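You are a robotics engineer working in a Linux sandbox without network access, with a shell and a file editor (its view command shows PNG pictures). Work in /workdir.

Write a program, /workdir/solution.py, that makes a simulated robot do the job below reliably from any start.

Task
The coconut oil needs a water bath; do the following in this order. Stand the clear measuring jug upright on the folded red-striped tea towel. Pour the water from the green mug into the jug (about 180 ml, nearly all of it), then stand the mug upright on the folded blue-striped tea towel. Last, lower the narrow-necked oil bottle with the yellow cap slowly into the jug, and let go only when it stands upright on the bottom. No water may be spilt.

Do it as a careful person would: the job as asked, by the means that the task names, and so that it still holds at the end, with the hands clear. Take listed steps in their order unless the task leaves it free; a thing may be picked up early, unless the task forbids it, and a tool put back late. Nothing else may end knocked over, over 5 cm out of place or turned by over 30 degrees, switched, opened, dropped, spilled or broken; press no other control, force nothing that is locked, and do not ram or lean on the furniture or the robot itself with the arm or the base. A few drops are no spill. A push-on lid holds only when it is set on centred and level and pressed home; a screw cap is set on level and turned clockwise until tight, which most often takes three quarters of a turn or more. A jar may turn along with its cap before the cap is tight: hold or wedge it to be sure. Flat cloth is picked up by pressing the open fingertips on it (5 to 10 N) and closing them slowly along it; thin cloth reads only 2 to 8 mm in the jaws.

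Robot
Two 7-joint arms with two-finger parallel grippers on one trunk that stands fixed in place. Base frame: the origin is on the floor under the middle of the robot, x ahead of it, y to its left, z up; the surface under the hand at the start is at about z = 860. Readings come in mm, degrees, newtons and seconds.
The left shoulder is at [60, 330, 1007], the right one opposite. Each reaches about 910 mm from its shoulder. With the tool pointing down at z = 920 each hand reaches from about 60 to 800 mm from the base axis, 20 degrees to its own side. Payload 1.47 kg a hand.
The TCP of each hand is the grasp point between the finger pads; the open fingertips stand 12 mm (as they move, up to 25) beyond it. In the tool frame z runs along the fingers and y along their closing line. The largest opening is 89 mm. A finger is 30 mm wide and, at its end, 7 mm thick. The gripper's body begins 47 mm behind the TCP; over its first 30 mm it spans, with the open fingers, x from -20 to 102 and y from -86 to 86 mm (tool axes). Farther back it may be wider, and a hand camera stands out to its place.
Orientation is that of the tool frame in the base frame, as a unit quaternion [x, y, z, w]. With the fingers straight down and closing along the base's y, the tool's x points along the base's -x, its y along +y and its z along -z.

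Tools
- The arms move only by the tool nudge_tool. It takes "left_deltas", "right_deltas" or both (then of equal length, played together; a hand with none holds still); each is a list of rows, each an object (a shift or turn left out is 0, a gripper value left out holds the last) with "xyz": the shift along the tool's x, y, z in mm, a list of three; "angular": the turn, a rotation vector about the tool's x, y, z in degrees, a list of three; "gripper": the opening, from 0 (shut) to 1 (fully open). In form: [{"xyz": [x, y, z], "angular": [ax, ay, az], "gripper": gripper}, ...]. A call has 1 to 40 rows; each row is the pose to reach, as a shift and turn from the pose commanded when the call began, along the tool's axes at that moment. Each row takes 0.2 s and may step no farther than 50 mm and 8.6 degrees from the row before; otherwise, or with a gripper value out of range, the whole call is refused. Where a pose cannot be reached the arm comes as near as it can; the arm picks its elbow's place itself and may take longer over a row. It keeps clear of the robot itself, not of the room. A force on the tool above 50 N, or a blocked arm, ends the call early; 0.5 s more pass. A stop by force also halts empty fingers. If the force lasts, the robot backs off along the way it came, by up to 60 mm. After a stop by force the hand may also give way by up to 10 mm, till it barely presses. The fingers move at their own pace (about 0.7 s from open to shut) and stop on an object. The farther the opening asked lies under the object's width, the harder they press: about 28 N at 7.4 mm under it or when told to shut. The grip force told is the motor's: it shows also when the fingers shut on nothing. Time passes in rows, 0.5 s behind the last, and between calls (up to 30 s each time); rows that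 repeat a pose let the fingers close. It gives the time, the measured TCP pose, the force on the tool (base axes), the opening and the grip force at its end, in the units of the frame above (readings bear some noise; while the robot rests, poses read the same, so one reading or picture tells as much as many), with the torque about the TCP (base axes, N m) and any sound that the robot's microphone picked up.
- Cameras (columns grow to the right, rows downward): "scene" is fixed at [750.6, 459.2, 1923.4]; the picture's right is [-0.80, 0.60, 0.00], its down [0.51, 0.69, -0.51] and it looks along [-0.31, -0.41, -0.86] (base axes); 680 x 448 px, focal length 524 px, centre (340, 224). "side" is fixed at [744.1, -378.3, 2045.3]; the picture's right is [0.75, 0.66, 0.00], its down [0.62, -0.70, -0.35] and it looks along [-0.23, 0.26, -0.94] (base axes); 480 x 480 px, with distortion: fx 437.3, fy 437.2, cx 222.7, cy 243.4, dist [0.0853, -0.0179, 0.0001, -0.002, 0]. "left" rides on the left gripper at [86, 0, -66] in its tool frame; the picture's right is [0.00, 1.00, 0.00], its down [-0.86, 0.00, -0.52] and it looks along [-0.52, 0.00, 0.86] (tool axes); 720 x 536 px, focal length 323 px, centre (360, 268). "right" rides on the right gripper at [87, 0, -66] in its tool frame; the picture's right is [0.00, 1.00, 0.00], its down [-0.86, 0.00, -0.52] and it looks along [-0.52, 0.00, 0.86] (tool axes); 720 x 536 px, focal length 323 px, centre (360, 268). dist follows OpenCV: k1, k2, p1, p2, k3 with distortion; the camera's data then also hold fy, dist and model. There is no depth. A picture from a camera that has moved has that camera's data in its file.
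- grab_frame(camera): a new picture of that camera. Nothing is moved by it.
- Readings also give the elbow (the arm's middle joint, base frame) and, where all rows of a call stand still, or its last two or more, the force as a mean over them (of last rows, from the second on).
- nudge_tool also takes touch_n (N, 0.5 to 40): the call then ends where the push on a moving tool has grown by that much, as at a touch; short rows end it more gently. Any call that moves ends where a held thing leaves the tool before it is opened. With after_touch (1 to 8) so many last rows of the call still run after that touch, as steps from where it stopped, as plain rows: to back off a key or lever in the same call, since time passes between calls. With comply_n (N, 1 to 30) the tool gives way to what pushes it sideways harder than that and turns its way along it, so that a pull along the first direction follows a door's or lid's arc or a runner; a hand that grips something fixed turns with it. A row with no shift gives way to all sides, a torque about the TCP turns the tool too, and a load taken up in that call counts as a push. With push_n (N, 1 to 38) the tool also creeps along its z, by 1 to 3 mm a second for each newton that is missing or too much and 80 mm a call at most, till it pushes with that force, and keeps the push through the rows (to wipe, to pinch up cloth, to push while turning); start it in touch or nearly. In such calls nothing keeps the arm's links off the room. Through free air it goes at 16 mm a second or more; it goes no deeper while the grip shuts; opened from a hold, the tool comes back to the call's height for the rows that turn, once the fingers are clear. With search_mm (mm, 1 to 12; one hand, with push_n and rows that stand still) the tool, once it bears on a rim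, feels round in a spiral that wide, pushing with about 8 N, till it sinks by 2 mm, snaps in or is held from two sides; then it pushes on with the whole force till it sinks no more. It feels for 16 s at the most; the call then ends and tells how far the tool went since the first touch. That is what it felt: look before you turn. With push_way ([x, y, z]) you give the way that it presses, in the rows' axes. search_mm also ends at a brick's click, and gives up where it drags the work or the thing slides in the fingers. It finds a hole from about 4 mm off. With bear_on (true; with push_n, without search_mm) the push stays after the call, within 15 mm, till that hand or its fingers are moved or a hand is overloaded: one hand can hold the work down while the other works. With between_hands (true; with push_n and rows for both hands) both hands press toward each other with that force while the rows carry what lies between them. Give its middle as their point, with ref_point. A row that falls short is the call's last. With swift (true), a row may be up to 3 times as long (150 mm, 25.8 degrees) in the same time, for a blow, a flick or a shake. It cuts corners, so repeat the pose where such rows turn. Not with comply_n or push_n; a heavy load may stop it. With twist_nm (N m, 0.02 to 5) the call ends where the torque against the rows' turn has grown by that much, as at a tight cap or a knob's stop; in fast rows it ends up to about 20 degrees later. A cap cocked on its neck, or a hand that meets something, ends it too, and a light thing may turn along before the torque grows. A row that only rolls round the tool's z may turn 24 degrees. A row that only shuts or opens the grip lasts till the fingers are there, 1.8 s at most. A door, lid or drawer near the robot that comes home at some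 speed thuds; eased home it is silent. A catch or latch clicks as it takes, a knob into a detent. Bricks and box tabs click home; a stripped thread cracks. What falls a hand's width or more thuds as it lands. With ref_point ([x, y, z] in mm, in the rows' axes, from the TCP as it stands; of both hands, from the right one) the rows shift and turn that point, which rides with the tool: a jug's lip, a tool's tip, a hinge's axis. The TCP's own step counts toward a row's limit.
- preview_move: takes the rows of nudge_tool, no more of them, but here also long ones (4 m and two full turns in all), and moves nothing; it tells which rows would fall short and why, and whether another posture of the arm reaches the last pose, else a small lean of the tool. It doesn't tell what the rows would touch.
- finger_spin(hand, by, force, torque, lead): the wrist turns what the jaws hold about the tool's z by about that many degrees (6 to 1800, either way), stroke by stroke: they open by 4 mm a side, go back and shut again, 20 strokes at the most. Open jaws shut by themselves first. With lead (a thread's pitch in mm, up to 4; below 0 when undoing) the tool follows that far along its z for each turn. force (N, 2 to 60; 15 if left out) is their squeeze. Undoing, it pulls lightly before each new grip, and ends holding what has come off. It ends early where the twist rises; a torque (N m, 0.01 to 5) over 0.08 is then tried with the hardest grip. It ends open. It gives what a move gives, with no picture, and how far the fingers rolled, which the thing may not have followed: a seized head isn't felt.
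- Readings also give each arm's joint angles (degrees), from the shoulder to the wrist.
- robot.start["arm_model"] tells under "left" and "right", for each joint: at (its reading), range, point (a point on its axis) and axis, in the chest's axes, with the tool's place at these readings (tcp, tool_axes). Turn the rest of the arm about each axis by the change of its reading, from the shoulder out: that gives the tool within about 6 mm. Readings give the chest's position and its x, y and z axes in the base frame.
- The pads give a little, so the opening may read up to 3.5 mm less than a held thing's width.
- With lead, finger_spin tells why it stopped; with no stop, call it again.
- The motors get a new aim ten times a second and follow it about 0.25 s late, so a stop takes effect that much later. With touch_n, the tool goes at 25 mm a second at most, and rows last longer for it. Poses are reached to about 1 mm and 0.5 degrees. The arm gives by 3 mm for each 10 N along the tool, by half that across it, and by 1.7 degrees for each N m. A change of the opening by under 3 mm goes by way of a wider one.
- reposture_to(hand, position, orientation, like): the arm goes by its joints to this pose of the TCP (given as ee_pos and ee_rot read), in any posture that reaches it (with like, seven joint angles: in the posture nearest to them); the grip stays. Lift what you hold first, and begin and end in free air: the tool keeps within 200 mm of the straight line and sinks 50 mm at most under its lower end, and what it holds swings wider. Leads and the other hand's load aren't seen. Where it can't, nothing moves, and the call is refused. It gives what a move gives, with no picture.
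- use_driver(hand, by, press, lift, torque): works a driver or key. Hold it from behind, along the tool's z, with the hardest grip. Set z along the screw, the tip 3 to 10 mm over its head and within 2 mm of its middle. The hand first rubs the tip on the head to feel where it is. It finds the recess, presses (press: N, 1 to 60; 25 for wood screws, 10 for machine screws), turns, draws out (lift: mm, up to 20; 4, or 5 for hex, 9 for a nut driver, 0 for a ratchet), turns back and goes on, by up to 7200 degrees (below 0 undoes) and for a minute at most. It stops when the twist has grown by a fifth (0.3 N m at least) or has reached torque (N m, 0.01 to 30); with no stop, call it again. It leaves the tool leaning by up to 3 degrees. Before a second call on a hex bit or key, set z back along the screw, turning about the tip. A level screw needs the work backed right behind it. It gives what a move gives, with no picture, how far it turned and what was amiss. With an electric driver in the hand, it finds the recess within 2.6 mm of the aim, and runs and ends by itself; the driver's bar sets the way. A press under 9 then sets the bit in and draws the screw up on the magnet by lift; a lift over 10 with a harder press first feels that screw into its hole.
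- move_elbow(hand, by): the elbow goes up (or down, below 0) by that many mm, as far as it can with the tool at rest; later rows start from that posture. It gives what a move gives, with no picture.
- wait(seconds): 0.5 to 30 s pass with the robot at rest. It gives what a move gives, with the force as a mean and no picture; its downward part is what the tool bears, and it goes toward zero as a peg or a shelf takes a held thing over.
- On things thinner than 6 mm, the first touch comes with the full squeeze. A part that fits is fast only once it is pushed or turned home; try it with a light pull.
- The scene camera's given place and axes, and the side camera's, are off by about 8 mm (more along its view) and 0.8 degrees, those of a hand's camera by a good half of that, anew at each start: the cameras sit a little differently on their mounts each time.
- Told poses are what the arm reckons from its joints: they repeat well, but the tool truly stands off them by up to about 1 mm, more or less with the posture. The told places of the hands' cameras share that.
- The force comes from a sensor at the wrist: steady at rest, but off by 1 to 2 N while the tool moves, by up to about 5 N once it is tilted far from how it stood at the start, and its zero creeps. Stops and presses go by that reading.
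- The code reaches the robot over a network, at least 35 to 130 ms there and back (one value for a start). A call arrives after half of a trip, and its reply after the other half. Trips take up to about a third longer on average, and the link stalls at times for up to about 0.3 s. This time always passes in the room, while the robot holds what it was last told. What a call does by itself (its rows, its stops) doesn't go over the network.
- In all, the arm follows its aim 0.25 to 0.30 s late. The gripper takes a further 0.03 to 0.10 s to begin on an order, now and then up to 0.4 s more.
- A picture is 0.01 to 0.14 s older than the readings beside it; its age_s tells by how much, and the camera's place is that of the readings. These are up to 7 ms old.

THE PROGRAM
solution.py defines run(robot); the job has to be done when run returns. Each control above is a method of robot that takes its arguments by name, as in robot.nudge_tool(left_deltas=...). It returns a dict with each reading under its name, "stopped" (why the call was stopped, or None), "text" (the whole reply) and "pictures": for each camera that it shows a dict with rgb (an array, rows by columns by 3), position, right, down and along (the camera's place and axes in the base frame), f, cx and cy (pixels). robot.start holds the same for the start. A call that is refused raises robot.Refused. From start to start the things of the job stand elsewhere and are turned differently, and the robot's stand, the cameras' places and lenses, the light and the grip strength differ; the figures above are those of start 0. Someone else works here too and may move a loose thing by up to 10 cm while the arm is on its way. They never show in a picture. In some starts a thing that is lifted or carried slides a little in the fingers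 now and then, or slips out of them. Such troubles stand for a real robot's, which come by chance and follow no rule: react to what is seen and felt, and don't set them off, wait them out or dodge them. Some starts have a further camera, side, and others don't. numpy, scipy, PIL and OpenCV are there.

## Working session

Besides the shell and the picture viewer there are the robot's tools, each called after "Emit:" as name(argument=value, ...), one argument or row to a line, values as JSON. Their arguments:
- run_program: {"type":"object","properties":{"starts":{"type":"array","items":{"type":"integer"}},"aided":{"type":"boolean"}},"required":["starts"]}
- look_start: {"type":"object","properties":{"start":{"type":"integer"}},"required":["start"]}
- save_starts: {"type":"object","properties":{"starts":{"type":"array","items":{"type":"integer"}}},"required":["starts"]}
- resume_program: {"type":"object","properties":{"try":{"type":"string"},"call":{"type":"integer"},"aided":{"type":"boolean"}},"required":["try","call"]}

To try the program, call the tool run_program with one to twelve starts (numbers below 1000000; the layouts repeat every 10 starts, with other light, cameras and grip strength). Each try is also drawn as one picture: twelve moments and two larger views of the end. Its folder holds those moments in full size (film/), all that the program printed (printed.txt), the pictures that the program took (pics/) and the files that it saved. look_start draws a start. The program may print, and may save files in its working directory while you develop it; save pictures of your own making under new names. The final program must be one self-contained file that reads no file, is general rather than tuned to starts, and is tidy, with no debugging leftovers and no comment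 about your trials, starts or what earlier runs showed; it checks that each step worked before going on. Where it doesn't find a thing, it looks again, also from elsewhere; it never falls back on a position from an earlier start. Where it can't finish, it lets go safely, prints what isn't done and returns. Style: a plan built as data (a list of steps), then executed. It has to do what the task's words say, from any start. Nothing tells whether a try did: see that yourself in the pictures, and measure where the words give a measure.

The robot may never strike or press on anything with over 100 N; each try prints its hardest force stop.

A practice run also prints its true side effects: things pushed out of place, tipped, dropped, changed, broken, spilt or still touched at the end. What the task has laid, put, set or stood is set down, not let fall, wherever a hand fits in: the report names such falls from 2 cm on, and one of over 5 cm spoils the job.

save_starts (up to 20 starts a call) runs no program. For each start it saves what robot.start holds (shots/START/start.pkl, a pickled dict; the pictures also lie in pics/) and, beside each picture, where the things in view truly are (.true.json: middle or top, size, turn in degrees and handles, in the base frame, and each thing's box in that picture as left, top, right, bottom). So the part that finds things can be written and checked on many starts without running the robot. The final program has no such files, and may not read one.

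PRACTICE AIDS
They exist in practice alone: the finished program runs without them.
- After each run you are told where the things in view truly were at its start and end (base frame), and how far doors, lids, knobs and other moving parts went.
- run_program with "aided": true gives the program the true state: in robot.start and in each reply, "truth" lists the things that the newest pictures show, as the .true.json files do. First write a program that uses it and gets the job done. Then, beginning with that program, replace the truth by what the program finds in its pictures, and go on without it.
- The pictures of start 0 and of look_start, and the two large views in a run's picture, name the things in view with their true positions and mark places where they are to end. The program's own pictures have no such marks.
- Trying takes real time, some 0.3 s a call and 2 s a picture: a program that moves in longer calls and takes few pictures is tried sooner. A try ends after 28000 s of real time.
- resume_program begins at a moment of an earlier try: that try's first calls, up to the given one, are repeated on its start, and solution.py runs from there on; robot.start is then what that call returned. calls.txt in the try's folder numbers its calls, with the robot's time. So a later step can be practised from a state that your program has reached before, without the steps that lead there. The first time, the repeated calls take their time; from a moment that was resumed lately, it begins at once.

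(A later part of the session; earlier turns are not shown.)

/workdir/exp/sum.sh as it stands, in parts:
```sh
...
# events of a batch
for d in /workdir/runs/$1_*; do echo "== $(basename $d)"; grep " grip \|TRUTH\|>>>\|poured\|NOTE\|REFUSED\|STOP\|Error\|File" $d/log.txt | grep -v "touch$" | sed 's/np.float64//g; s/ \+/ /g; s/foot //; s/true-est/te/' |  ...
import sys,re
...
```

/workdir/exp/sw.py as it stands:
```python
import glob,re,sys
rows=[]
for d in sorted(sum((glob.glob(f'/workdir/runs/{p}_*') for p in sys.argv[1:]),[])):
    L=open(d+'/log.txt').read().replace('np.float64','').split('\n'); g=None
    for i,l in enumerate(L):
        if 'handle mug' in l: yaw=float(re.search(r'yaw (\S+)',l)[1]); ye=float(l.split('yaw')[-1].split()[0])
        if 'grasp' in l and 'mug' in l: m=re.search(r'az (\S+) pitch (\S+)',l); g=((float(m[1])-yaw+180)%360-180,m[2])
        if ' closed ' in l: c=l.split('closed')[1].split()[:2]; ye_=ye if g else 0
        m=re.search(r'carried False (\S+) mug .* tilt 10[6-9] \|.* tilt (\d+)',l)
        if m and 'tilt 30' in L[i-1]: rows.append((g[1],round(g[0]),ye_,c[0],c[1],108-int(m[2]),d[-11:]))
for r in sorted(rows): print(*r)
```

```bash
cd /workdir; F='s/np.float64//g; s/ \+/ /g; s/true-est/te/; s/J \[.*//'; for s in 36 31 83 28 32; do echo "== $s"; grep -A9 "INJECT" runs/025_start$s/log.txt | grep -v "scores\|towel [rb]\|spot\|^--\|handle\|STEP" | sed "$F" | cut -c1-150; done; echo; grep -c "carried True" runs/025_*/log.txt | tr '\n' ' '; python3 exp/sw.py 025
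```

```text
== 36
>>> INJECT slip ('mug', 'blue', 8) [468.8 282.2 906.7]
[342s #191 v54] carried True 78.70 mug foot [469. 282. 908.] tilt 0 | te [ -3.7 4.2 -32.2] tilt 6 
[342s #192 v55] grip mug foot [462. 282. 882.] tilt 4 | te [ 0.2 4.1 -5. ] tilt 6 0.83 ((25.993138666975625), (2.790422938695088)) 
 TRUTH #193 blue [500. 369. 859.] -> [501. 374. 859.] yaw -94.0 -> -93.0 tilt 0
 STOP #193 stopped in row 3 (left hand): touch
[345s #194 v55] carried True 78.70 mug foot [462. 284. 881.] tilt 4 | te [-0.2 3.7 -4.7] tilt 6 
[345s #195 v56] grip mug foot [463. 284. 881.] tilt 3 | te [-0.4 3.7 -4.3] tilt 6 0.84 ((26.594622511592963), (2.028544861874107)) 
 STOP #196 stopped in row 4 (left hand): touch
[348s #197 v56] carried True 78.70 mug foot [468. 292. 884.] tilt 2 | te [ 0.3 3.8 -4.8] tilt 6 
[348s #198 v57] grip mug foot [467. 292. 884.] tilt 2 | te [ 1.1 3.8 -4.8] tilt 6 0.84 ((26.431319559898775), (2.552233569402788)) 
== 31
>>> INJECT slip ('mug', 'blue', 22) [506.3 220. 906.9]
 TRUTH #185 blue [549. 308. 859.] -> [558. 324. 859.] yaw 151.0 -> 145.0 tilt 0
[323s #187 v54] carried True 0.00 mug foot [506. 220. 907.] tilt 0 | te [-69.7 29.8 -63.8] tilt 89 
>>> stand the mug on the blue towel: the mug slipped out of the fingers
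>>> look for what is missing: the mug is not seen standing
== 83
>>> INJECT slip ('mug', None, 50) [ 419.8 -450.4 907. ]
[213s #122 v36] carried True 0.00 mug foot [ 420. -451. 907.] tilt 0 | te [-28.1 14. -47.5] tilt 0 
>>> pour the mug's water into the jug: the mug slipped out of the fingers
>>> INJECT slip ('mug', 'blue', -45) [489.1 340.1 907. ]
[414s #234 v66] carried True 78.00 mug foot [490. 340. 907.] tilt 0 | te [ -4.9 -0.2 -30.8] tilt 0 
[414s #235 v67] grip mug foot [485. 340. 880.] tilt 2 | te [-1.4 -0.3 -3.1] tilt 0 0.93 ((27.104516340365144), (2.0342498939098177)) 
[416s #236 v67] carried False 78.00 mug foot [485. 340. 881.] tilt 0 | te [-1.9 -0.2 -3.2] tilt 1 
[419s #238 v67] carried False 78.00 mug foot [485. 340. 881.] tilt 0 | te [-1.6 -0.6 -2.7] tilt 2 
 STOP #240 stopped in row 3 (left hand): touch
[423s #241 v67] carried True 78.00 mug foot [485. 341. 881.] tilt 0 | te [-2.4 0.2 -3.2] tilt 1 
[426s #243 v67] carried False 78.00 mug foot [485. 341. 881.] tilt 0 | te [-2.6 0.2 -3.1] tilt 1 
[429s #245 v67] carried False 78.00 mug foot [485. 341. 880.] tilt 0 | te [-2.8 0.2 -3. ] tilt 1 
[430s #247 v68] grip mug foot [482. 341. 880.] tilt 2 | te [-1. 0.1 -2.3] tilt 1 0.93 ((27.412258287046782), (3.598669111408877)) 
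== 28
>>> INJECT slip ('mug', None, 50) [ 375.4 -432.9 907. ]
[204s #126 v36] carried True 0.00 mug foot [ 375. -433. 907.] tilt 0 | te [ 2.1 3.2 -47.2] tilt 0 
>>> pour the mug's water into the jug: the mug slipped out of the fingers
>>> INJECT slip ('mug', 'blue', 32) [391.9 226.2 908. ]
 TRUTH #229 blue [419. 373. 859.] -> [423. 400. 859.] yaw 128.0 -> 123.0 tilt 0
[374s #230 v65] carried True 0.00 mug foot [394. 224. 911.] tilt 0 | te [ -4.1 36.3 -51.7] tilt 0 
>>> stand the mug on the blue towel: the mug slipped out of the fingers
== 32
>>> INJECT slip ('mug', 'blue', -5) [481. 360.4 907. ]
[361s #207 v58] carried True 78.10 mug foot [481. 360. 907.] tilt 0 | te [ -7.2 2.6 -30.9] tilt 0 
[361s #208 v59] grip mug foot [476. 363. 882.] tilt 1 | te [-2.7 0.3 -5.6] tilt 0 0.76 ((25.10010599254299), (0.49186190091566834)) 
[362s #209 v59] carried False 78.10 mug foot [476. 363. 883.] tilt 0 | te [-2.1 1.1 -5.4] tilt 1 
[365s #211 v59] carried False 78.10 mug foot [476. 363. 883.] tilt 0 | te [-2.2 0.9 -5.5] tilt 1 
 STOP #213 stopped in row 4 (left hand): touch
[369s #214 v59] carried True 78.10 mug foot [476. 363. 883.] tilt 0 | te [-2.9 0.7 -6.1] tilt 0 
[372s #216 v59] carried False 78.10 mug foot [476. 363. 882.] tilt 0 | te [-2.9 0.8 -6. ] tilt 0 
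[374s #218 v59] carried False 78.10 mug foot [476. 363. 882.] tilt 0 | te [-3.1 0.7 -6. ] tilt 0 
[376s #220 v60] grip mug foot [475. 363. 882.] tilt 0 | te [-2.3 0.3 -5.2] tilt 0 0.75 ((25.839602900145515), (0.17870408554150363)) 

runs/025_start28/log.txt:6 runs/025_start30/log.txt:4 runs/025_start31/log.txt:3 runs/025_start32/log.txt:6 runs/025_start34/log.txt:4 runs/025_start35/log.txt:6 runs/025_start36/log.txt:6 runs/025_start37/log.txt:6 runs/025_start39/log.txt:5 runs/025_start83/log.txt:7 55 -180 0.0 77.20 21.3 -1 025_start37
55 -180 0.0 77.20 27.8 0 025_start30
55 -180 0.0 77.30 22.6 -1 025_start83
55 -180 1.0 77.20 21.2 0 025_start39
55 -30 0.0 77.90 28.0 0 025_start35
55 -30 -0.0 78.00 23.1 0 025_start28
55 -30 1.0 77.90 27.5 0 025_start31
55 -30 1.0 78.10 27.6 1 025_start34
55 179 0.0 77.30 27.9 0 025_start36
55 179 0.0 77.70 27.7 0 025_start32
```

```bash
cd /workdir; ls; cat final.sh; cat build.sh; wc -l parts/*.py
```

```text
build.sh
dev
exp
final.sh
mont.py
parts
parts_v1
parts_v2
parts_v3
parts_v4
parts_v5
pics
runs
shots
show.sh
solution.py
start0
viz
#!/bin/bash
# clean build
cd /workdir; cat parts/*.py | grep -v '^\s*log(' > solution.py; python3 -c "import ast;ast.parse(open('solution.py').read())" && wc -l solution.py
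#!/bin/bash
cd /workdir; cat parts/*.py dev/hooks.py > solution.py; python3 -c "import ast;ast.parse(open('solution.py').read())" && wc -l solution.py
  126 parts/00_head.py
  183 parts/10_geometry.py
  166 parts/20_camera.py
  182 parts/30_find.py
  113 parts/40_hand.py
  190 parts/50_plan.py
  362 parts/60_job.py
  222 parts/70_steps.py
 1544 total
```

```bash
cd /workdir; cat parts/00_head.py parts/10_geometry.py parts/20_camera.py
```

```text
"""Water bath for the coconut oil. Lengths are in mm, angles in degrees, forces in N."""
from collections import Counter
from contextlib import suppress
from copy import copy
from dataclasses import dataclass
from functools import cached_property
from itertools import combinations, product

import cv2
import numpy as np
from scipy import ndimage
from scipy.optimize import least_squares, minimize
from scipy.spatial.transform import Rotation

UP = np.array([0.0, 0.0, 1.0])
COUNTER = 860.0
WORK_AREA = ((270.0, 860.0), (-760.0, 760.0))
TOWEL_SIDE, TOWEL_THICKNESS = 152.0, 17.0
FULL_WIDTH = 89.0
ROW_TIME = 0.2
FREE, CARRY, GENTLE, CREEP = (200.0, 38.0), (110.0, 28.0), (45.0, 15.0), (10.0, 5.0)   # mm and degrees a second
POURING = (320.0, 70.0)   # brisk and without a pause: a trickle would run down the mug's wall
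DRY_TILTS, WET_TILTS = (0.0, 15.0, 30.0), (45.0, 60.0, 75.0, 90.0, 108.0)
POUR_INSIDE = 44.0        # how far the mug's lip is inside the jug's rim
POUR_CLEARANCE = 27.0     # between the mug's wall and the jug's rim
POUR_SIDE = 60.0          # round the mug's rim, from the point opposite the hand to the lip
WATER_ML = 180.0
JUG_FLOOR = 4.0
CARRY_LEVEL = COUNTER + TOWEL_THICKNESS + 30.0   # of a carried thing's foot, where nothing is in its way
REST_PULL = np.array([0.1, 0.0, 0.4, 0.0, 0.1, 0.0, 0.0])
ROOM_TINT = np.array([1.04, 1.0, 0.86])
MOUNT_SPREAD = np.array([5.0, 5.0, 5.0, 0.5, 0.5, 0.5])


@dataclass(frozen=True)
class Shape:
    """A round thing in its own frame: origin under its axis, z up, x toward its handle."""
    name: str
    foot: tuple          # radius and height of the lower circle of the part that is sought in pictures
    rim: tuple           # radius and height of the upper one
    wall_ink: str
    top_ink: str
    radius: float        # of the whole body
    jaws: float          # width where it is gripped
    opening: float       # of the fingers as they come
    play: float          # how far it may slide in the fingers before it is gripped anew
    trust: float         # the least score at which a match of it in the fingers is believed
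    handle: tuple = ()   # radius and height along the handle's middle line
    handle_width: float = 0.0

    @property
    def height(self):
        return self.rim[1]

    @property
    def handle_line(self):
        return np.array([(radius, 0.0, z) for radius, z in self.handle]).reshape(-1, 3)

    @property
    def balls(self):
        """Balls (x, y, z, radius) that roughly fill it."""
        body = [(0, 0, z, self.radius) for z in np.linspace(0.7 * self.radius, self.height - self.radius, 4)]
        return np.array(body + [(radius, 0, z, self.handle_width / 2) for radius, z in self.handle[1::3]])

    @property
    def hull(self):
        return np.vstack([circle(self.radius, 0.0, 12), circle(self.radius, self.height, 12), self.handle_line])


JUG = Shape("jug", (50.0, 2.0), (59.5, 145.0), "pale", "pale", 62.0, 6.0, 44.0, 12.0, 0.42,
            ((68, 133), (78, 133), (88, 130), (95, 118), (95, 103), (95, 88), (94, 73), (94, 58), (93, 43)), 22.0)
MUG = Shape("mug", (38.0, 2.0), (39.5, 95.0), "green", "bright", 39.5, 78.0, FULL_WIDTH, 13.0, 0.45,
            ((47, 79), (56, 80), (66, 74), (71, 60), (70, 46), (65, 32), (56, 21), (47, 16)), 14.0)
BOTTLE = Shape("bottle", (17.5, 181.0), (17.5, 204.0), "yellow", "yellow", 30.0, 35.0, 62.0, 11.0, 0.7)

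HOVER = COUNTER + 255.0   # a TCP height from which the fingers clear every thing of the job
STAND = (-20.0, 0.0, 40.0, 0.0, 2000.0)   # the robot's own post: x, y, radius, bottom, top
CAMERA_PLACE = np.array([86.0, 0.0, -66.0])
BEST_SIGHT = np.array([-0.40, 0.0, 0.9165])   # in tool axes: in the picture's middle, clear of the fingers

# Groups of the left hand's poses (place, azimuth, pitch) for the survey; the right hand's are mirrored.
# A group of three is a stereo set.
SURVEY = [
    [((400, 330, 1240), 45, 50)],
    [((440, 270, 1270), 0, 15), ((440, 220, 1270), 0, 15), ((470, 270, 1305), 0, 15)],
    [((400, 200, 1230), -50, 55)],
    [((440, 230, 1260), 0, 48), ((440, 180, 1260), 0, 48), ((395, 230, 1255), 0, 48)],
]
SURVEY_SHIFTS = np.array([(0.0, 0.0, 0.0), (-30.0, 90.0, 20.0), (10.0, -50.0, 30.0)])   # for each new attempt

HEADINGS = np.arange(0.0, 360.0, 1.5)
BALL = np.array([way / np.linalg.norm(way) for way in product((-1.0, 0.0, 1.0), repeat=3) if any(way)])


class Mishap(Exception):
    """Something went otherwise than planned; the step can be tried again."""


@dataclass
class Thing:
    shape: Shape
    frame: np.ndarray            # where it was last seen or put
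    holder: "Hand" = None
    in_hand: np.ndarray = None   # its frame in the holder's tool axes
    gripped: np.ndarray = None   # the same, as it was when the fingers shut
    seen: bool = False           # whether the last look for it found it; not so once it is let go
    evidence: np.ndarray = 0.0   # of where its handle points

    @property
    def now(self):
        return self.holder.pose @ self.in_hand if self.holder else self.frame

    def seen_at(self, frame, views):
        """Takes the place from the frame, and the handle's direction from all views since it last moved."""
        if gap(frame, self.frame)[0] > 15:
            self.evidence = handle_belief(self.frame, 0.3)
        self.frame, self.seen = pose(frame[:3, 3], self.frame[:3, :3]), True
        if self.shape.handle:
            self.evidence = self.evidence + handle_evidence(views, self.shape, frame)
            self.frame = pose(frame[:3, 3], turn(UP, handle_heading(self.evidence)))
            log('handle', self.shape.name, self.frame)

    def left_at(self, level):
        """Notes that the hand no longer holds it."""
        self.frame, self.holder, self.seen = upright(at_height(self.now, level)), None, False
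        self.evidence = handle_belief(self.frame, 3.0)


# ---------------------------------------------------------------- geometry

def pose(position, rotation=np.eye(3)):
    """A 4 x 4 pose, or a stack of them; most helpers here take stacks as well."""
    position = np.asarray(position, float)
    out = np.tile(np.eye(4), (*np.broadcast_shapes(position.shape[:-1], rotation.shape[:-2]), 1, 1))
    out[..., :3, :3], out[..., :3, 3] = rotation, position
    return out


def turn(axis, degrees):
    return Rotation.from_rotvec(axis * np.asarray(degrees, float)[..., None], degrees=True).as_matrix()


def heading(degrees):
    angle = np.radians(degrees)
    return np.stack([np.cos(angle), np.sin(angle), np.zeros_like(angle)], -1)


def bearing(vector):
    return np.degrees(np.arctan2(vector[..., 1], vector[..., 0]))


def wrapped(degrees):
    return (degrees + 180.0) % 360.0 - 180.0


def pointing(azimuth, pitch=90.0, camera_above=False):
    """Tool axes for fingers that point along azimuth, pitch below level, and close horizontally."""
    z = heading(azimuth) * np.cos(np.radians(pitch)) - UP * np.sin(np.radians(pitch))
    y = heading(azimuth + (-90.0 if camera_above else 90.0))
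    return np.column_stack([np.cross(y, z), y, z])


def shifted(frame, by):
    return pose(frame[..., :3, 3] + by, frame[..., :3, :3])


def at_height(frame, z):
    return shifted(frame, UP * (z - frame[..., 2, 3])[..., None])


def upright(frame):
    return pose(frame[:3, 3], turn(UP, bearing(frame[:3, 0])))


def lean(frame):
    return np.degrees(np.arccos(np.clip(frame[2, 2], -1.0, 1.0)))


def placed(frame, points):
    return points @ np.swapaxes(frame[..., :3, :3], -1, -2) + frame[..., None, :3, 3]


def gap(a, b):
    """The distance and the angle between two poses."""
    angle = Rotation.from_matrix(np.swapaxes(a[..., :3, :3], -1, -2) @ b[..., :3, :3]).magnitude()
    return np.linalg.norm(a[..., :3, 3] - b[..., :3, 3], axis=-1), np.degrees(angle)


def between(a, b, share):
    """The pose a share of the way from a to b."""
    spin = Rotation.from_matrix(np.swapaxes(a[..., :3, :3], -1, -2) @ b[..., :3, :3]).as_rotvec()
    out = a + (b - a) * share
    out[..., :3, :3] = a[..., :3, :3] @ Rotation.from_rotvec(spin * share).as_matrix()
    return out


def circle(radius, z, count):
    angle = np.linspace(0.0, 2 * np.pi, count, endpoint=False)
    return np.column_stack([radius * np.cos(angle), radius * np.sin(angle), np.full(count, z)])


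def unit(vectors):
    return vectors / np.maximum(np.linalg.norm(vectors, axis=-1, keepdims=True), 1e-9)


# ---------------------------------------------------------------- the arm's kinematics

class Chain:
    """Kinematics of one arm, for many postures at once. Joint angles are in radians."""

    def __init__(self, start, side):
        model = start["arm_model"][side]
        axes, origin = np.array(start["chest axes"]).T, np.array(start["chest position"])
        self.zero = np.radians(model["at"])
        self.low, self.high = np.radians(model["range"]).T
        self.points = np.array(model["point"]) @ axes.T + origin
        self.axes = unit(np.array(model["axis"]) @ axes.T)
        self.skews = np.array([np.cross(np.eye(3), axis) for axis in self.axes])
        self.tool = pose(axes @ model["tcp"] + origin,
                         Rotation.from_matrix(axes @ np.array(model["tool_axes"]).T).as_matrix())
        self.shoulder = self.points[1]

    def forward(self, q):
        """Tool poses, and a point on and the direction of each joint's axis."""
        rotation, shift = np.tile(np.eye(3), (len(q), 1, 1)), np.zeros((len(q), 3))
        points, axes = np.empty((2, len(q), 7, 3))
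        for i, (point, skew) in enumerate(zip(self.points, self.skews)):
            angle = (q[:, i] - self.zero[i])[:, None, None]
            points[:, i], axes[:, i] = rotation @ point + shift, rotation @ self.axes[i]
            rotation = rotation @ (np.eye(3) + np.sin(angle) * skew + (1 - np.cos(angle)) * (skew @ skew))
            shift = points[:, i] - rotation @ point
        tool = np.tile(np.eye(4), (len(q), 1, 1))
        tool[:, :3, :3], tool[:, :3, 3] = rotation @ self.tool[:3, :3], rotation @ self.tool[:3, 3] + shift
        return tool, points, axes

    def solve(self, q, goals, rounds, rest=None):
        """Goes to the goals by the least joint motion, as the arm does; also gives the miss in mm."""
        for done in range(rounds + 1):
            tool, points, axes = self.forward(q)
            spin = Rotation.from_matrix(goals[:, :3, :3] @ np.swapaxes(tool[:, :3, :3], 1, 2)).as_rotvec()
            error = np.hstack([goals[:, :3, 3] - tool[:, :3, 3], 300.0 * spin])
            if done == rounds:
                return q, np.linalg.norm(error, axis=1)
            columns = np.concatenate([np.cross(axes, tool[:, None, :3, 3] - points), 300.0 * axes], axis=2)
            jacobian = np.swapaxes(columns, 1, 2)
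            drift = np.zeros_like(q) if rest is None or done > rounds - 4 else REST_PULL * (rest - q)
            error = error[..., None] - jacobian @ drift[..., None]
            step = drift + (columns @ np.linalg.solve(jacobian @ columns + 20.0 * np.eye(6), error))[..., 0]
            q = q + step * np.minimum(1.0, 0.4 / np.abs(step).max(axis=1, keepdims=True).clip(1e-9))

    def postures(self, goals):
        """Elbow-up postures for the tool poses, and how far each misses."""
        wrists = goals[:, :3, 3] - 247.0 * goals[:, :3, 2] - self.shoulder
        rest = np.tile(np.radians([0.0, -10.0, 0.0, 90.0, 0.0, 80.0, 0.0]), (len(goals), 1))
        rest[:, 0] = np.arctan2(wrists[:, 1], wrists[:, 0]) * np.sign(self.axes[0, 2])
        tool, _, axes = self.forward(rest)
        rest[:, 6] = np.arctan2((np.cross(tool[:, :3, 1], goals[:, :3, 1]) * axes[:, 6]).sum(1),
                                (tool[:, :3, 1] * goals[:, :3, 1]).sum(1))
        q, miss = self.solve(rest, goals, 30, rest)
        q[:, ::2] = (q[:, ::2] + np.pi) % (2 * np.pi) - np.pi
        return q, miss

    def swing(self, q, goals, steps=12):
        """The postures on the straight way through the joints' space."""
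        return [q + (goals - q) * share for share in np.linspace(0.0, 1.0, steps + 1)[1:]]

    def margin(self, q):
        """Degrees left to the nearest joint stop."""
        return np.degrees(np.minimum(q - self.low, self.high - q).min(axis=1))


def box(*spans):
    return np.array(list(product(*spans)), float)


def fingertip(width):
    """How far the fingertips stand beyond the TCP."""
    return 12.0 + 13.0 * np.sqrt(max(1.0 - (width / FULL_WIDTH) ** 2, 0.0))


def finger_boxes(width):
    """Corners of the parts of the gripper that its own camera sees, in tool axes."""
    half, tip = width / 2, fingertip(width)
    finger = [box((-16.5, 16.5), (half - 2, half + 11), (tip - 50, tip + 1)),
              box((-18, 18), (half - 8, half + 42), (-56, tip - 42))]
    return finger + [part * [1, -1, 1] for part in finger] + [box((-30, 30), (-45, 45), (-58, -45))]


def hand_balls(width):
    """Balls (x, y, z, radius) that fill the gripper and its camera, in tool axes."""
    half, tip = width / 2, fingertip(width)
    finger = np.array([(0, half + 2, tip - 10, 13), (0, half + 4, tip - 35, 15), (0, half + 22, tip - 68, 21),
                       (0, 25, -75, 30)])
    body = [(0, 0, -115, 42), (0, 0, -165, 44), (90, 0, -80, 24), (58, 0, -106, 14), (-44, 0, -102, 26)]
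    return np.vstack([finger, finger * [1, -1, 1, 1], body])


def link_balls(points):
    """Balls that fill the arm's links, from the points on its joints' axes."""
    shares = np.array([0.0, 0.25, 0.5, 0.75])[:, None]
    middles = np.concatenate([points[:, None, a] + shares * (points[:, None, b] - points[:, None, a])
                              for a, b in ((1, 3), (3, 5))] + [points[:, 5:], points[:, 5:].mean(1, keepdims=True)], 1)
    radii = np.array([80, 80, 80, 80, 80, 80, 75, 65, 65, 55, 60.0])
    return np.concatenate([middles, np.broadcast_to(radii[:, None], (*middles.shape[:2], 1))], 2)


def moved_balls(frames, balls):
    middles = placed(frames, balls[..., :3])
    return np.concatenate([middles, np.broadcast_to(balls[..., 3:], (*middles.shape[:-1], 1))], -1)


# ---------------------------------------------------------------- pictures

def excess(channel, others):
    """How far one colour channel stands out, as a share of its own value."""
    return (channel - others) / (channel + 30.0)


def ramp(values, low, high):
    return np.clip((values - low) / (high - low), 0.0, 1.0)


def balanced(rgb):
    """The picture without its camera's colour cast: what is nearly grey gets the tint of the room's light."""
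    pixels = rgb[::4, ::4].reshape(-1, 3) + 1.0
    tints = pixels / pixels[:, 1:2] / ROOM_TINT
    greyish = (np.abs(np.log(tints)).max(1) < 0.35) & (pixels.min(1) > 20) & (pixels.max(1) < 245)
    return (rgb / np.median(np.vstack([tints[greyish], np.ones((200, 3))]), axis=0)).astype(np.float32)


# Each ink rises by about 1 from the surroundings to the thing that has it.
INKS = {
    "pale": lambda r, g, b: np.log(np.minimum(np.minimum(r, g), b) + 15.0) / 0.35,
    "bright": lambda r, g, b: np.log(g + 15.0) / 0.45,
    "green": lambda r, g, b: 2 * ramp(excess(g, np.maximum(r, b)), 0.09, 0.27),
    "yellow": lambda r, g, b: 2 * ramp(excess(r, b), 0.25, 0.45) * ramp(np.minimum(r, g), 35, 65),
    "red": lambda r, g, b: ramp(excess(r, np.maximum(g, b)), 0.2, 0.35),
    "blue": lambda r, g, b: ramp(excess(b, r), 0.15, 0.3),
}


def sample(image, pixels):
    flat = pixels.reshape(-1, 2).astype(np.float32)
    rows = np.pad(flat, ((0, -len(flat) % 1024), (0, 0))).reshape(-1, 1024, 2)
    return cv2.remap(image, rows, None, cv2.INTER_LINEAR).ravel()[:len(flat)].reshape(pixels.shape[:-1])


class View:
    """A picture and its camera.

    mount is the camera's error, as a shift and a turn in its own axes. boxes (sets of corners)
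    and balls (rows of x, y, z, radius) are the parts of the robot that may cover the scene.
    """

    def __init__(self, picture, mount=np.zeros(6), boxes=(), balls=()):
        self.picture, self.rgb = picture, np.ascontiguousarray(picture["rgb"])
        self.boxes, self.balls = list(boxes), balls
        self.focal = np.array([picture["f"], picture.get("fy", picture["f"])])
        self.centre = np.array([picture["cx"], picture["cy"]]) - 0.5
        self.size = np.array(self.rgb.shape[1::-1])
        self.colours, self.inks = cv2.split(balanced(self.rgb)), {}
        self.remount(mount)

    def remount(self, mount):
        told = np.column_stack([self.picture[name] for name in ("right", "down", "along")])
        self.origin = self.picture["position"] + told @ mount[:3]
        self.axes = told @ Rotation.from_rotvec(mount[3:], degrees=True).as_matrix()
        self.__dict__.pop("clear", None)

    def project(self, points):
        local = (points - self.origin) @ self.axes
        return np.clip(local[..., :2] / np.maximum(local[..., 2:], 1e-3), -20, 20) * self.focal + self.centre

    def rays(self, pixels):
        flat = (pixels - self.centre) / self.focal
        return unit(np.concatenate([flat, np.ones_like(flat[..., :1])], -1) @ self.axes.T)

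    def without(self, mask, boxes):
        for corners in boxes:
            if ((corners - self.origin) @ self.axes[:, 2]).min() > 1.0:
                cv2.fillConvexPoly(mask, cv2.convexHull(self.project(corners).astype(np.int32)), 0.0)
        return mask

    @cached_property
    def clear(self):
        """1 where the robot does not cover the scene."""
        mask = np.pad(np.ones(self.size[::-1] - 4, np.float32), 2)
        for *middle, radius in self.balls:
            ahead = (middle - self.origin) @ self.axes[:, 2]
            if ahead > 1.8 * radius:
                self.without(mask, [middle + radius * BALL])
        return self.without(mask, self.boxes)

    def behind(self, covers):
        """The same view, with more of it covered."""
        view = copy(self)
        view.clear = self.without(self.clear.copy(), covers)
        return view

    def ink(self, name, blur):
        """An ink of the picture, blurred by about that many pixels."""
        key = name, max(round(2 * np.log2(blur)), -1)
        if key not in self.inks:
            if len(self.inks) >= 4:
                del self.inks[next(iter(self.inks))]
            ink = INKS[name](*self.colours).astype(np.float32)
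            self.inks[key] = cv2.GaussianBlur(ink, (0, 0), 2 ** (key[1] / 2))
        return self.inks[key]

    @cached_property
    def grey(self):
        return np.sqrt(cv2.cvtColor(self.rgb, cv2.COLOR_RGB2GRAY).astype(np.float32))


def calibrate(views):
    """The mount error of a hand's camera: the one with which the rays to matching features meet."""
    sift = cv2.SIFT_create(2500, contrastThreshold=0.015, enable_precise_upscale=True)
    features = [sift.detectAndCompute((16 * view.grey).astype(np.uint8), view.clear.astype(np.uint8))
                for view in views]
    pairs = []
    for (a, (keys_a, codes_a)), (b, (keys_b, codes_b)) in combinations(zip(views, features), 2):
        matches = np.array([(keys_a[best.queryIdx].pt, keys_b[best.trainIdx].pt)
                            for best, second in cv2.BFMatcher().knnMatch(codes_a, codes_b, k=2)
                            if best.distance < 0.72 * second.distance]).reshape(-1, 2, 2)
        pairs.append((a, b, matches[np.linalg.norm(matches[:, 0] - matches[:, 1], axis=1) > 4][:150]))

    def misses(mount):
        for view in views:
            view.remount(mount)
        out = []
        for a, b, matches in pairs:
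            base, ray_a, ray_b = b.origin - a.origin, a.rays(matches[:, 0]), b.rays(matches[:, 1])
            across_a, across_b = np.cross(base, ray_a), np.cross(base, ray_b)
            out.append(a.focal[0] * (across_a * ray_b).sum(1) / np.sqrt((across_a ** 2 + across_b ** 2).sum(1)))
        return np.concatenate(out)

    def softened(mount, scale):
        miss = misses(mount)
        return np.concatenate([np.sign(miss) * np.sqrt(np.log1p((miss / scale) ** 2)), mount / MOUNT_SPREAD])

    guesses = 1.5 * MOUNT_SPREAD * np.vstack([np.zeros(6), np.eye(3, 6), -np.eye(3, 6)])
    rough = min((least_squares(softened, guess, args=(1.5,)) for guess in guesses), key=lambda fit: fit.cost)
    mount = least_squares(softened, rough.x, args=(0.5,)).x
    return mount, int((np.abs(misses(mount)) < 1.0).sum())


def surface_points(middle, *others):
    """Points on the edges and textures that three views taken side by side agree on."""
    def texture(view):
        fine = cv2.GaussianBlur(view.grey, (0, 0), 0.8)
        return (fine - cv2.blur(fine, (9, 9))) * view.clear

    rays = middle.rays(np.stack(np.meshgrid(*map(np.arange, middle.size)), -1))
    rays /= (rays @ middle.axes[:, 2])[..., None]
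    corners = np.array([(0, 0), (1, 0), (1, 1), (0, 1)]) * (middle.size - 1)
    depths = 1 / np.linspace(1 / 1000, 1 / 170, 100)
    own, theirs = texture(middle), [texture(view) for view in others]
    energy = cv2.blur(own ** 2, (9, 9)) + 0.01
    percents, best, top = [], np.zeros(own.shape, np.int16), np.full(own.shape, -1.0, np.float32)
    for index, depth in enumerate(depths):
        likeness = np.ones_like(top)
        for view, image in zip(others, theirs):
            there = view.project(middle.origin + depth * rays[corners[:, 1], corners[:, 0]])
            warp = cv2.getPerspectiveTransform(there.astype(np.float32), corners.astype(np.float32))
            moved = cv2.warpPerspective(image, warp, tuple(middle.size))
            scale = np.sqrt(energy * (cv2.blur(moved ** 2, (9, 9)) + 0.01))
            likeness = np.minimum(likeness, cv2.blur(moved * own, (9, 9)) / scale)
        best[likeness > top], top = index, np.maximum(top, likeness)
        percents.append(np.round(100 * likeness).astype(np.int8))
    sure = top > 0.65
    for index, percent in enumerate(percents):
        sure &= (np.abs(best - index) <= 4) | (percent < 100 * top - 15)
    kept = np.where(sure, best, -1).astype(np.int16)
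    cv2.filterSpeckles(kept, -1, 60, 1)
    return (middle.origin + rays[kept >= 0] * depths[best[kept >= 0], None]).astype(np.float32)
```

```bash
cd /workdir; cat parts/60_job.py
```

```text
# ---------------------------------------------------------------- the robot at the counter

class Job:
    """What the robot knows of the counter, and the skills that the steps are made of."""

    def __init__(self, robot):
        self.robot = robot
        readings = dict(robot.start)
        self.hands = [Hand(robot, side, readings) for side in ("left", "right")]
        self.things, self.towels, self.clutter = {}, {}, None
        self.nearest = None   # the least x at which something was seen lying on the counter
        self.shunned = []     # places that have proved unfit for putting a thing aside
        self.misses = []      # tool poses at which a grasp has failed
        self.pours = []       # the mug's loss of weight at each pour, in ml
        self.steepest = 0.0   # the mug's greatest tilt over the jug
        self.surveys, self.searches, self.looked_over = 0, 0, False

    def other(self, hand):
        return self.hands[self.hands[0] is hand]

    def held(self):
        return [thing for thing in self.things.values() if thing.holder]

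    def free_hands(self):
        """The hands that hold nothing; the one that reaches farthest across comes first."""
        free = [hand for hand in self.hands if all(thing.holder is not hand for thing in self.held())]
        return sorted(free, key=lambda hand: hand.outward * hand.pose[1, 3])

    # ------------------------------------------------------------ seeing

    def view(self, hand):
        picture = self.robot.grab_frame(camera=hand.side)["pictures"][hand.side]
        other = self.other(hand)
        balls = np.vstack([link_balls(other.chain.forward(other.joints[None])[1])[0] * (1, 1, 1, 0.85),
                           moved_balls(other.pose, hand_balls(other.width))])
        return View(picture, hand.mount, [placed(hand.pose, part) for part in finger_boxes(hand.width)], balls)

    def views(self):
        return [self.view(hand) for hand in self.hands]

    def masked(self, views, sought=None):
        """The views, less what other things hide of the sought one, or of the counter."""
        def hides(thing, view):
            if sought is None or thing is sought:
                return sought is None
            ranges = [np.linalg.norm((each.now[:3, 3] - view.origin)[:2]) for each in (thing, sought)]
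            return bool(thing.holder) or ranges[0] < ranges[1] - 50

        return [view.behind([placed(thing.now, thing.shape.hull) for thing in self.things.values()
                             if hides(thing, view)]) for view in views]

    def level_at(self, frame):
        on_towel = any(np.abs(placed(np.linalg.inv(towel), frame[None, :3, 3])[0, :2]).max() < TOWEL_SIDE / 2
                       for towel in self.towels.values())
        return COUNTER + TOWEL_THICKNESS * on_towel

    def spot(self, shape, views, area, level):
        """The best match for the shape standing in the area, on a towel or not, and its score."""
        frame, score = find_standing(views, shape, area, level)
        if abs(self.level_at(frame) - level) > 10:
            frame, score = find_standing(views, shape, area_around(frame, 40), self.level_at(frame))
        log('spot', shape.name, frame, score)
        return frame, score

    def update(self, thing, frame, views):
        """Takes the thing's new place, and tells how far that is from where it was."""
        before = thing.frame
        thing.seen_at(frame, views)
        distance, angle = gap(before, thing.frame)
        if distance > 20:
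            self.clutter = self.clutter.without([thing])
        return distance + angle / 2

    def locate(self, thing, views, reach=135.0):
        """Finds the thing anew near its place, and tells how far it has moved."""
        views = self.masked(views, thing)
        frame, score = self.spot(thing.shape, views, area_around(thing.frame, reach), thing.frame[2, 3])
        if gap(frame, thing.frame)[0] >= 15:   # a match elsewhere has to be plainly better than one at its place
            near = self.spot(thing.shape, views, area_around(thing.frame, 12), thing.frame[2, 3])
            frame, score = near if near[1] > score - 0.1 else (frame, score)
        if score < (0.3 if gap(frame, thing.frame)[0] < 15 else 0.47):
            thing.seen = False
            raise Mishap(f"the {thing.shape.name} is not seen standing")
        return self.update(thing, frame, views)

    def glance(self, views):
        """Notes whatever the views plainly show at a new place."""
        for thing in self.things.values():
            if not thing.holder:
                seen = self.masked(views, thing)
                frame, score = self.spot(thing.shape, seen, area_around(thing.frame, 135), thing.frame[2, 3])
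                if score > 0.55 and gap(frame, thing.frame)[0] > 15:
                    self.update(thing, frame, seen)
        self.glance_at_towels(views, 0.62)

    def glance_at_towels(self, views, least_score):
        for colour, before in self.towels.items():
            frame, score = find_towel(self.masked(views), colour, area_around(before, 120))
            log('towel', colour, frame, score)
            if score > least_score and gap(before, frame)[0] > 20:
                self.towels[colour] = frame

    def locate_towel(self, colour, views):
        """Tells whether the towel has been moved; if it seems so, it is measured anew from several places."""
        before = self.towels[colour]
        frame, score = find_towel(self.masked(views), colour, area_around(before, 120))
        log('towel', colour, frame, score)
        if score > 0.2 and gap(before, frame)[0] < (16 if score > 0.5 else 24):
            return False
        for thing in self.held():
            self.carry(thing, at_height(thing.now, COUNTER + 170))
        views = self.look_round(before) + [self.view(thing.holder) for thing in self.held()]
        frame, score = find_towel(self.masked(views), colour, area_around(before, 200))
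        log('towel', colour, frame, score)
        if score < 0.25:
            raise Mishap(f"the {colour} towel is not seen")
        self.towels[colour] = frame
        return gap(before, frame)[0] > 12

    def look_round(self, target):
        """Views of the target by each hand that is free, from other places each time."""
        views = []
        self.searches += 1
        for hand, ahead in product(self.free_hands(), np.array([410.0, 270.0]) + 30 * (self.searches % 3)):
            self.watch(hand, target, *(thing.now for thing in self.held()), ahead=ahead)
            views.append(self.view(hand))
        return views

    def check_grip(self, thing):
        """Measures how the thing sits in the fingers, and tells whether it has slid too far since they shut."""
        hand, shape = thing.holder, thing.shape
        if shape is JUG:   # its holder's camera looks along its wall, and would not show a slide
            frame, score = find_slid(self.view(self.other(hand)), shape, hand.pose @ thing.gripped)
        else:
            frame, score = find_held(self.view(hand), shape, hand.pose @ thing.gripped, hand.pose)
        thing.seen = score > shape.trust
        if thing.seen:
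            thing.in_hand = np.linalg.inv(hand.pose) @ frame
        log('grip', thing, score, gap(np.linalg.inv(thing.gripped), np.linalg.inv(thing.in_hand)))
        return gap(np.linalg.inv(thing.gripped), np.linalg.inv(thing.in_hand))[0] > shape.play

    # ------------------------------------------------------------ moving

    def rehearsal(self, hand, width, *but):
        other = self.other(hand)
        balls = np.vstack([link_balls(other.chain.forward(other.joints[None])[1])[0, 3::2],
                           moved_balls(other.pose, np.array([(0, 0, -30, 75), (20, 0, -110, 85.0)]))])
        posts = [(x, y, radius, z - radius, z + radius) for x, y, z, radius in balls] + [STAND]
        posts += [post for thing in self.things.values() if thing.shape not in but and thing.holder is not hand
                  for post in posts_of(thing)]
        return Rehearsal(hand.chain, width, self.clutter, posts)

    def watch(self, hand, target, *clear_of, ahead=340.0):
        """Takes the empty hand up, to its own side of the frames given, and turns its camera on the target."""
        least = np.clip(max([hand.outward * frame[1, 3] + 340 for frame in clear_of], default=0), 300, 560)
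        choices = product(np.arange(least, 561, 130), range(-90, 91, 15), (10.0, 25.0, 40.0, 55.0, 70.0))
        goals = np.array([pose((ahead, hand.outward * side, 1280.0), pointing(azimuth, pitch, True))
                          for side, azimuth, pitch in choices])
        sight = unit(placed(np.linalg.inv(goals), target[None, :3, 3] + 70 * UP)[:, 0] - CAMERA_PLACE)
        slant = np.degrees(np.arccos(-(goals[:, 2, :3] * sight).sum(1)))
        q, miss = hand.chain.postures(goals)
        askew = np.degrees(np.arccos(sight @ BEST_SIGHT)) + np.abs(slant - 35)
        cost = askew / 10 + 0.5 * np.abs(q[:, ::2]).sum(1) + miss
        likeliest = np.argsort(cost)[:80]
        goals, q, cost = goals[likeliest], q[likeliest], cost[likeliest]
        for lift in (0.0, 70.0, 140.0):
            hand.rise(HOVER + lift)
            price = cost + self.rehearsal(hand, FULL_WIDTH).swing(hand.joints, q)
            if np.isfinite(price.min()):
                return hand.travel(goals[price.argmin()], q[price.argmin()])
        raise Mishap(f"the {hand.side} hand has no free way up")

    def plan_grasp(self, hand, thing, routes_for):
        """The grasp (in the thing's frame) and the posture over it from which the carry goes best."""
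        grasps, cost = map(np.array, zip(*grasps_for(thing.shape)))
        tools = thing.frame @ grasps
        cost = cost + 5.0 * sum(np.maximum(*gap(tools, missed)) < 14.0 for missed in self.misses)
        hovers = at_height(tools, np.maximum(tools[:, 2, 3] + 70, HOVER))
        high, miss = hand.chain.postures(hovers)
        cost = np.where(miss < 1.0, cost, np.inf) + self.rehearsal(hand, thing.shape.opening).swing(hand.joints, high)
        low, cost = self.rehearsal(hand, thing.shape.opening, thing.shape).follow(high, cost, tools[:, None])
        usable = [(number, routes_for(thing.frame, np.linalg.inv(grasps[number])))
                  for number in np.argsort(cost) if np.isfinite(cost[number])]
        usable = [each for each in usable if each[1] is not None][:16]
        if not usable:
            return None
        options = [(low[number], cost[number], np.linalg.inv(grasps[number]), routes) for number, routes in usable]
        price, option, _ = price_routes(self.rehearsal(hand, thing.shape.jaws, thing.shape), thing.shape, options)
        best = usable[option][0]
        log('grasp', hand.side, thing.shape.name, len(usable), price, tools[best], usable[option][1].choice[_])
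        return (grasps[best], hovers[best], high[best]) if np.isfinite(price) else None

    def choose_grasp(self, thing, target, routes_for):
        """A hand and its planned grasp for the routes to the target, or failing that for moving the thing aside."""
        middle = between(thing.frame, target, 0.3)[:3, 3]
        hands = sorted(self.hands, key=lambda each: np.linalg.norm(each.chain.shoulder - middle))
        for direct, hand in product((True, False), hands):
            self.watch(self.other(hand), target, target, thing.frame)
            self.watch(hand, thing.frame)
            views = self.views()
            self.locate(thing, views)
            self.glance(views)
            for each in [routes_for] if direct else self.routes_aside(hand, hands, 3)[:16:4]:
                if plan := self.plan_grasp(hand, thing, each):
                    self.shunned += [] if direct else [thing.frame[:3, 3]]
                    return hand, *plan
        raise Mishap(f"no hand has a way to carry the {thing.shape.name}")

    def can_hold_at(self, thing, frames):
        """At which of the frames near by the thing's holder reaches it and has room."""
        hand, tools = thing.holder, frames @ np.linalg.inv(thing.in_hand)
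        rehearsal = self.rehearsal(hand, hand.width)
        return hand.reaches(tools, 2.0) & (rehearsal.room(moved_balls(tools, rehearsal.hand)).min(1) > 0.0)

    def plan_carry(self, thing, routes_for):
        """The best route for the held thing as (way, ending, choice), or None."""
        hand, routes = thing.holder, routes_for(thing.now, thing.in_hand)
        if routes is None:
            return None
        price, _, best = price_routes(self.rehearsal(hand, hand.width), thing.shape,
                                      [(hand.joints, 0.0, thing.in_hand, routes)])
        log('carry', price, routes.choice[best], routes.way[best][0][2, 3])
        return (routes.way[best], routes.ending[best], routes.choice[best]) if np.isfinite(price) else None

    # ------------------------------------------------------------ handling

    def pick(self, thing, target, routes_for):
        """Takes the thing in a grasp that suits the routes to the target, lifts it and sees that it has come along."""
        for other in self.held():
            self.put_aside(other, other.holder)
        self.looked_over = False
        hand, grasp, hover, posture = self.choose_grasp(thing, target, routes_for)
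        self.misses.append(thing.frame @ grasp)
        hand.open_to(thing.shape.opening)
        hand.travel(hover, posture)
        above = thing.shape.height - grasp[2, 3] + 40
        for height in [above] * int(hover[2, 3] - thing.frame[2, 3] - grasp[2, 3] > above + 20) + [0.0]:
            if self.locate(thing, [self.view(hand)]) > 20:
                raise Mishap(f"the {thing.shape.name} has been moved")
            hand.go(at_height(thing.frame @ grasp, hand.pose[2, 3]), pace=GENTLE)
            if height:
                hand.go(shifted(thing.frame @ grasp, UP * height), pace=CARRY)
        if hand.move(thing.frame @ grasp, pace=GENTLE, touch_n=4.0):
            raise Mishap(f"the fingers met something on their way to the {thing.shape.name}")
        hand.open_to(0.0)
        log('closed', hand.width, hand.read('grip_force'), hand.read('wrist_force'), hand.read('ft_torque'))
        if abs(hand.width - thing.shape.jaws) > min(6.0, 0.6 * thing.shape.jaws):
            raise Mishap(f"the fingers did not shut on the {thing.shape.name}")
        self.misses.pop()
        thing.holder = hand
        thing.in_hand = thing.gripped = np.linalg.inv(grasp)
        self.carry(thing, at_height(thing.now, CARRY_LEVEL), pace=GENTLE)
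        if self.check_grip(thing):
            self.set_down(thing, thing.frame)
            raise Mishap(f"the {thing.shape.name} slid in the fingers")

    def carry(self, thing, *frames, pace=CARRY, **options):
        """Moves the held thing through the frames; tells whether a touch ended the move."""
        hand = thing.holder
        stopped = hand.move(*(frame @ np.linalg.inv(thing.in_hand) for frame in frames), pace=pace, **options)
        if stopped:
            hand.force()
        log('carried', bool(stopped), hand.width, thing, 'J', np.degrees(hand.joints).round())
        if hand.width < 0.45 * thing.shape.jaws:
            thing.left_at(self.level_at(thing.now))
            raise Mishap(f"the {thing.shape.name} slipped out of the fingers")
        if stopped and "touch_n" not in options:
            raise Mishap(f"a move with the {thing.shape.name} was stopped: {stopped}")
        return bool(stopped)

    def convey(self, thing, way):
        """Takes the held thing along a way.

        Low over the counter the hand goes slowly and feels its load, so as not to drag or knock what has slid down.
        """
        for frame in way:
            if max(gap(thing.now, frame)) < 2.0:
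                continue
            if max(thing.now[2, 3], frame[2, 3]) > CARRY_LEVEL + 40:
                self.carry(thing, frame)
                continue
            for touch in (1.8, 2.0, 2.5, 4.0):
                if not self.carry(thing, frame, pace=GENTLE, touch_n=touch):
                    break
                self.check_grip(thing)
                if thing.now[2, 3] < self.level_at(thing.now) + 10:
                    self.set_down(thing, upright(at_height(thing.now, self.level_at(thing.now))))
                    raise Mishap(f"the {thing.shape.name} slid down in the fingers")
            else:
                raise Mishap(f"something is in the way of the {thing.shape.name}")

    def set_down(self, thing, goal, leeway=25.0):
        """Lowers the thing slowly till it stands at the goal, lets go and lifts the hand away."""
        hand, top = thing.holder, thing.now[2, 3]
        self.carry(thing, at_height(goal, top), pace=GENTLE, touch_n=8.0)
        hanging = hand.force()[2]
        if not self.carry(thing, at_height(goal, min(top, goal[2, 3] + 10)), pace=GENTLE, touch_n=4.0):
            hanging = hand.force()[2]
            self.carry(thing, shifted(goal, -30 * UP), pace=CREEP, touch_n=3.0)
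        for _ in range(5):
            if borne := hand.force()[2] > hanging + 1.2:
                break
            self.carry(thing, shifted(thing.now, -1.2 * UP), pace=CREEP)
        self.check_grip(thing)
        log('down', thing.now[2, 3] - goal[2, 3], borne)
        if not borne or thing.now[2, 3] > goal[2, 3] + leeway:
            self.shunned.append(goal[:3, 3])
            self.carry(thing, at_height(thing.now, max(top, thing.now[2, 3] + 20)), pace=GENTLE)
            raise Mishap(f"the {thing.shape.name} did not touch down where it should")
        thing.left_at(goal[2, 3])
        hand.open_to(thing.shape.opening)
        hand.move(shifted(hand.pose, 65 * UP), pace=GENTLE)
        hand.rise(HOVER)

    def routes_aside(self, hand, hands, count):
        """Makers of routes by which the hand takes a thing to bare counter, count places at a time.

        The places that are handiest for the hands come first.
        """
        spots = grid(((self.nearest, 640.0), (-490.0, 491.0)), 35.0).reshape(-1, 2)
        spots = np.column_stack([spots, np.full(len(spots), COUNTER)])
        room = self.rehearsal(hand, hand.width).room(np.column_stack([spots + 30 * UP, np.zeros(len(spots))]))
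        for towel in self.towels.values():
            room = np.minimum(room, np.abs(placed(np.linalg.inv(towel), spots)[:, :2]).max(1) - TOWEL_SIDE / 2 + 25)
        for place in self.shunned:
            room = np.minimum(room, np.linalg.norm(spots - place, axis=1))
        reach = np.max([np.linalg.norm(spots - each.chain.shoulder, axis=1) for each in hands], axis=0)
        cost = np.where(room > 85, ((reach - 450).clip(0) / 90) ** 2 - room.clip(0, 150) / 30, np.inf)
        order = np.argsort(cost)[:np.isfinite(cost).sum()]
        return [lambda start, _, best=order[first:first + count]: standing_routes(start, spots[best], cost[best], 30.0)
                for first in range(0, len(order), count)]

    def put_aside(self, thing, *hands):
        """Stands the held thing on bare counter, if possible where the hands reach it."""
        for routes_for in self.routes_aside(thing.holder, hands, 12):
            if route := self.plan_carry(thing, routes_for):
                break
        else:
            raise Mishap(f"there is no free place for the {thing.shape.name}")
        self.convey(thing, route[0])
        self.check_grip(thing)
        self.set_down(thing, route[1][0])

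    def recover(self):
        """After a mishap: empty hands open and go straight up."""
        for hand in self.free_hands():
            if hand.pose[2, 3] < HOVER + 30:
                hand.open_to(hand.width + 14)
                hand.move(shifted(hand.pose, 60 * UP), pace=GENTLE)
                hand.rise(HOVER, pace=CARRY)

    def let_go(self):
        """Stands whatever is held on the counter, or else on what is below it, and lifts the hands."""
        for thing in self.held():
            with suppress(Mishap, self.robot.Refused):
                self.put_aside(thing, thing.holder)
        for thing in self.held():
            with suppress(Mishap, self.robot.Refused):
                self.set_down(thing, upright(at_height(thing.now, self.level_at(thing.now))), leeway=np.inf)
        self.recover()
```

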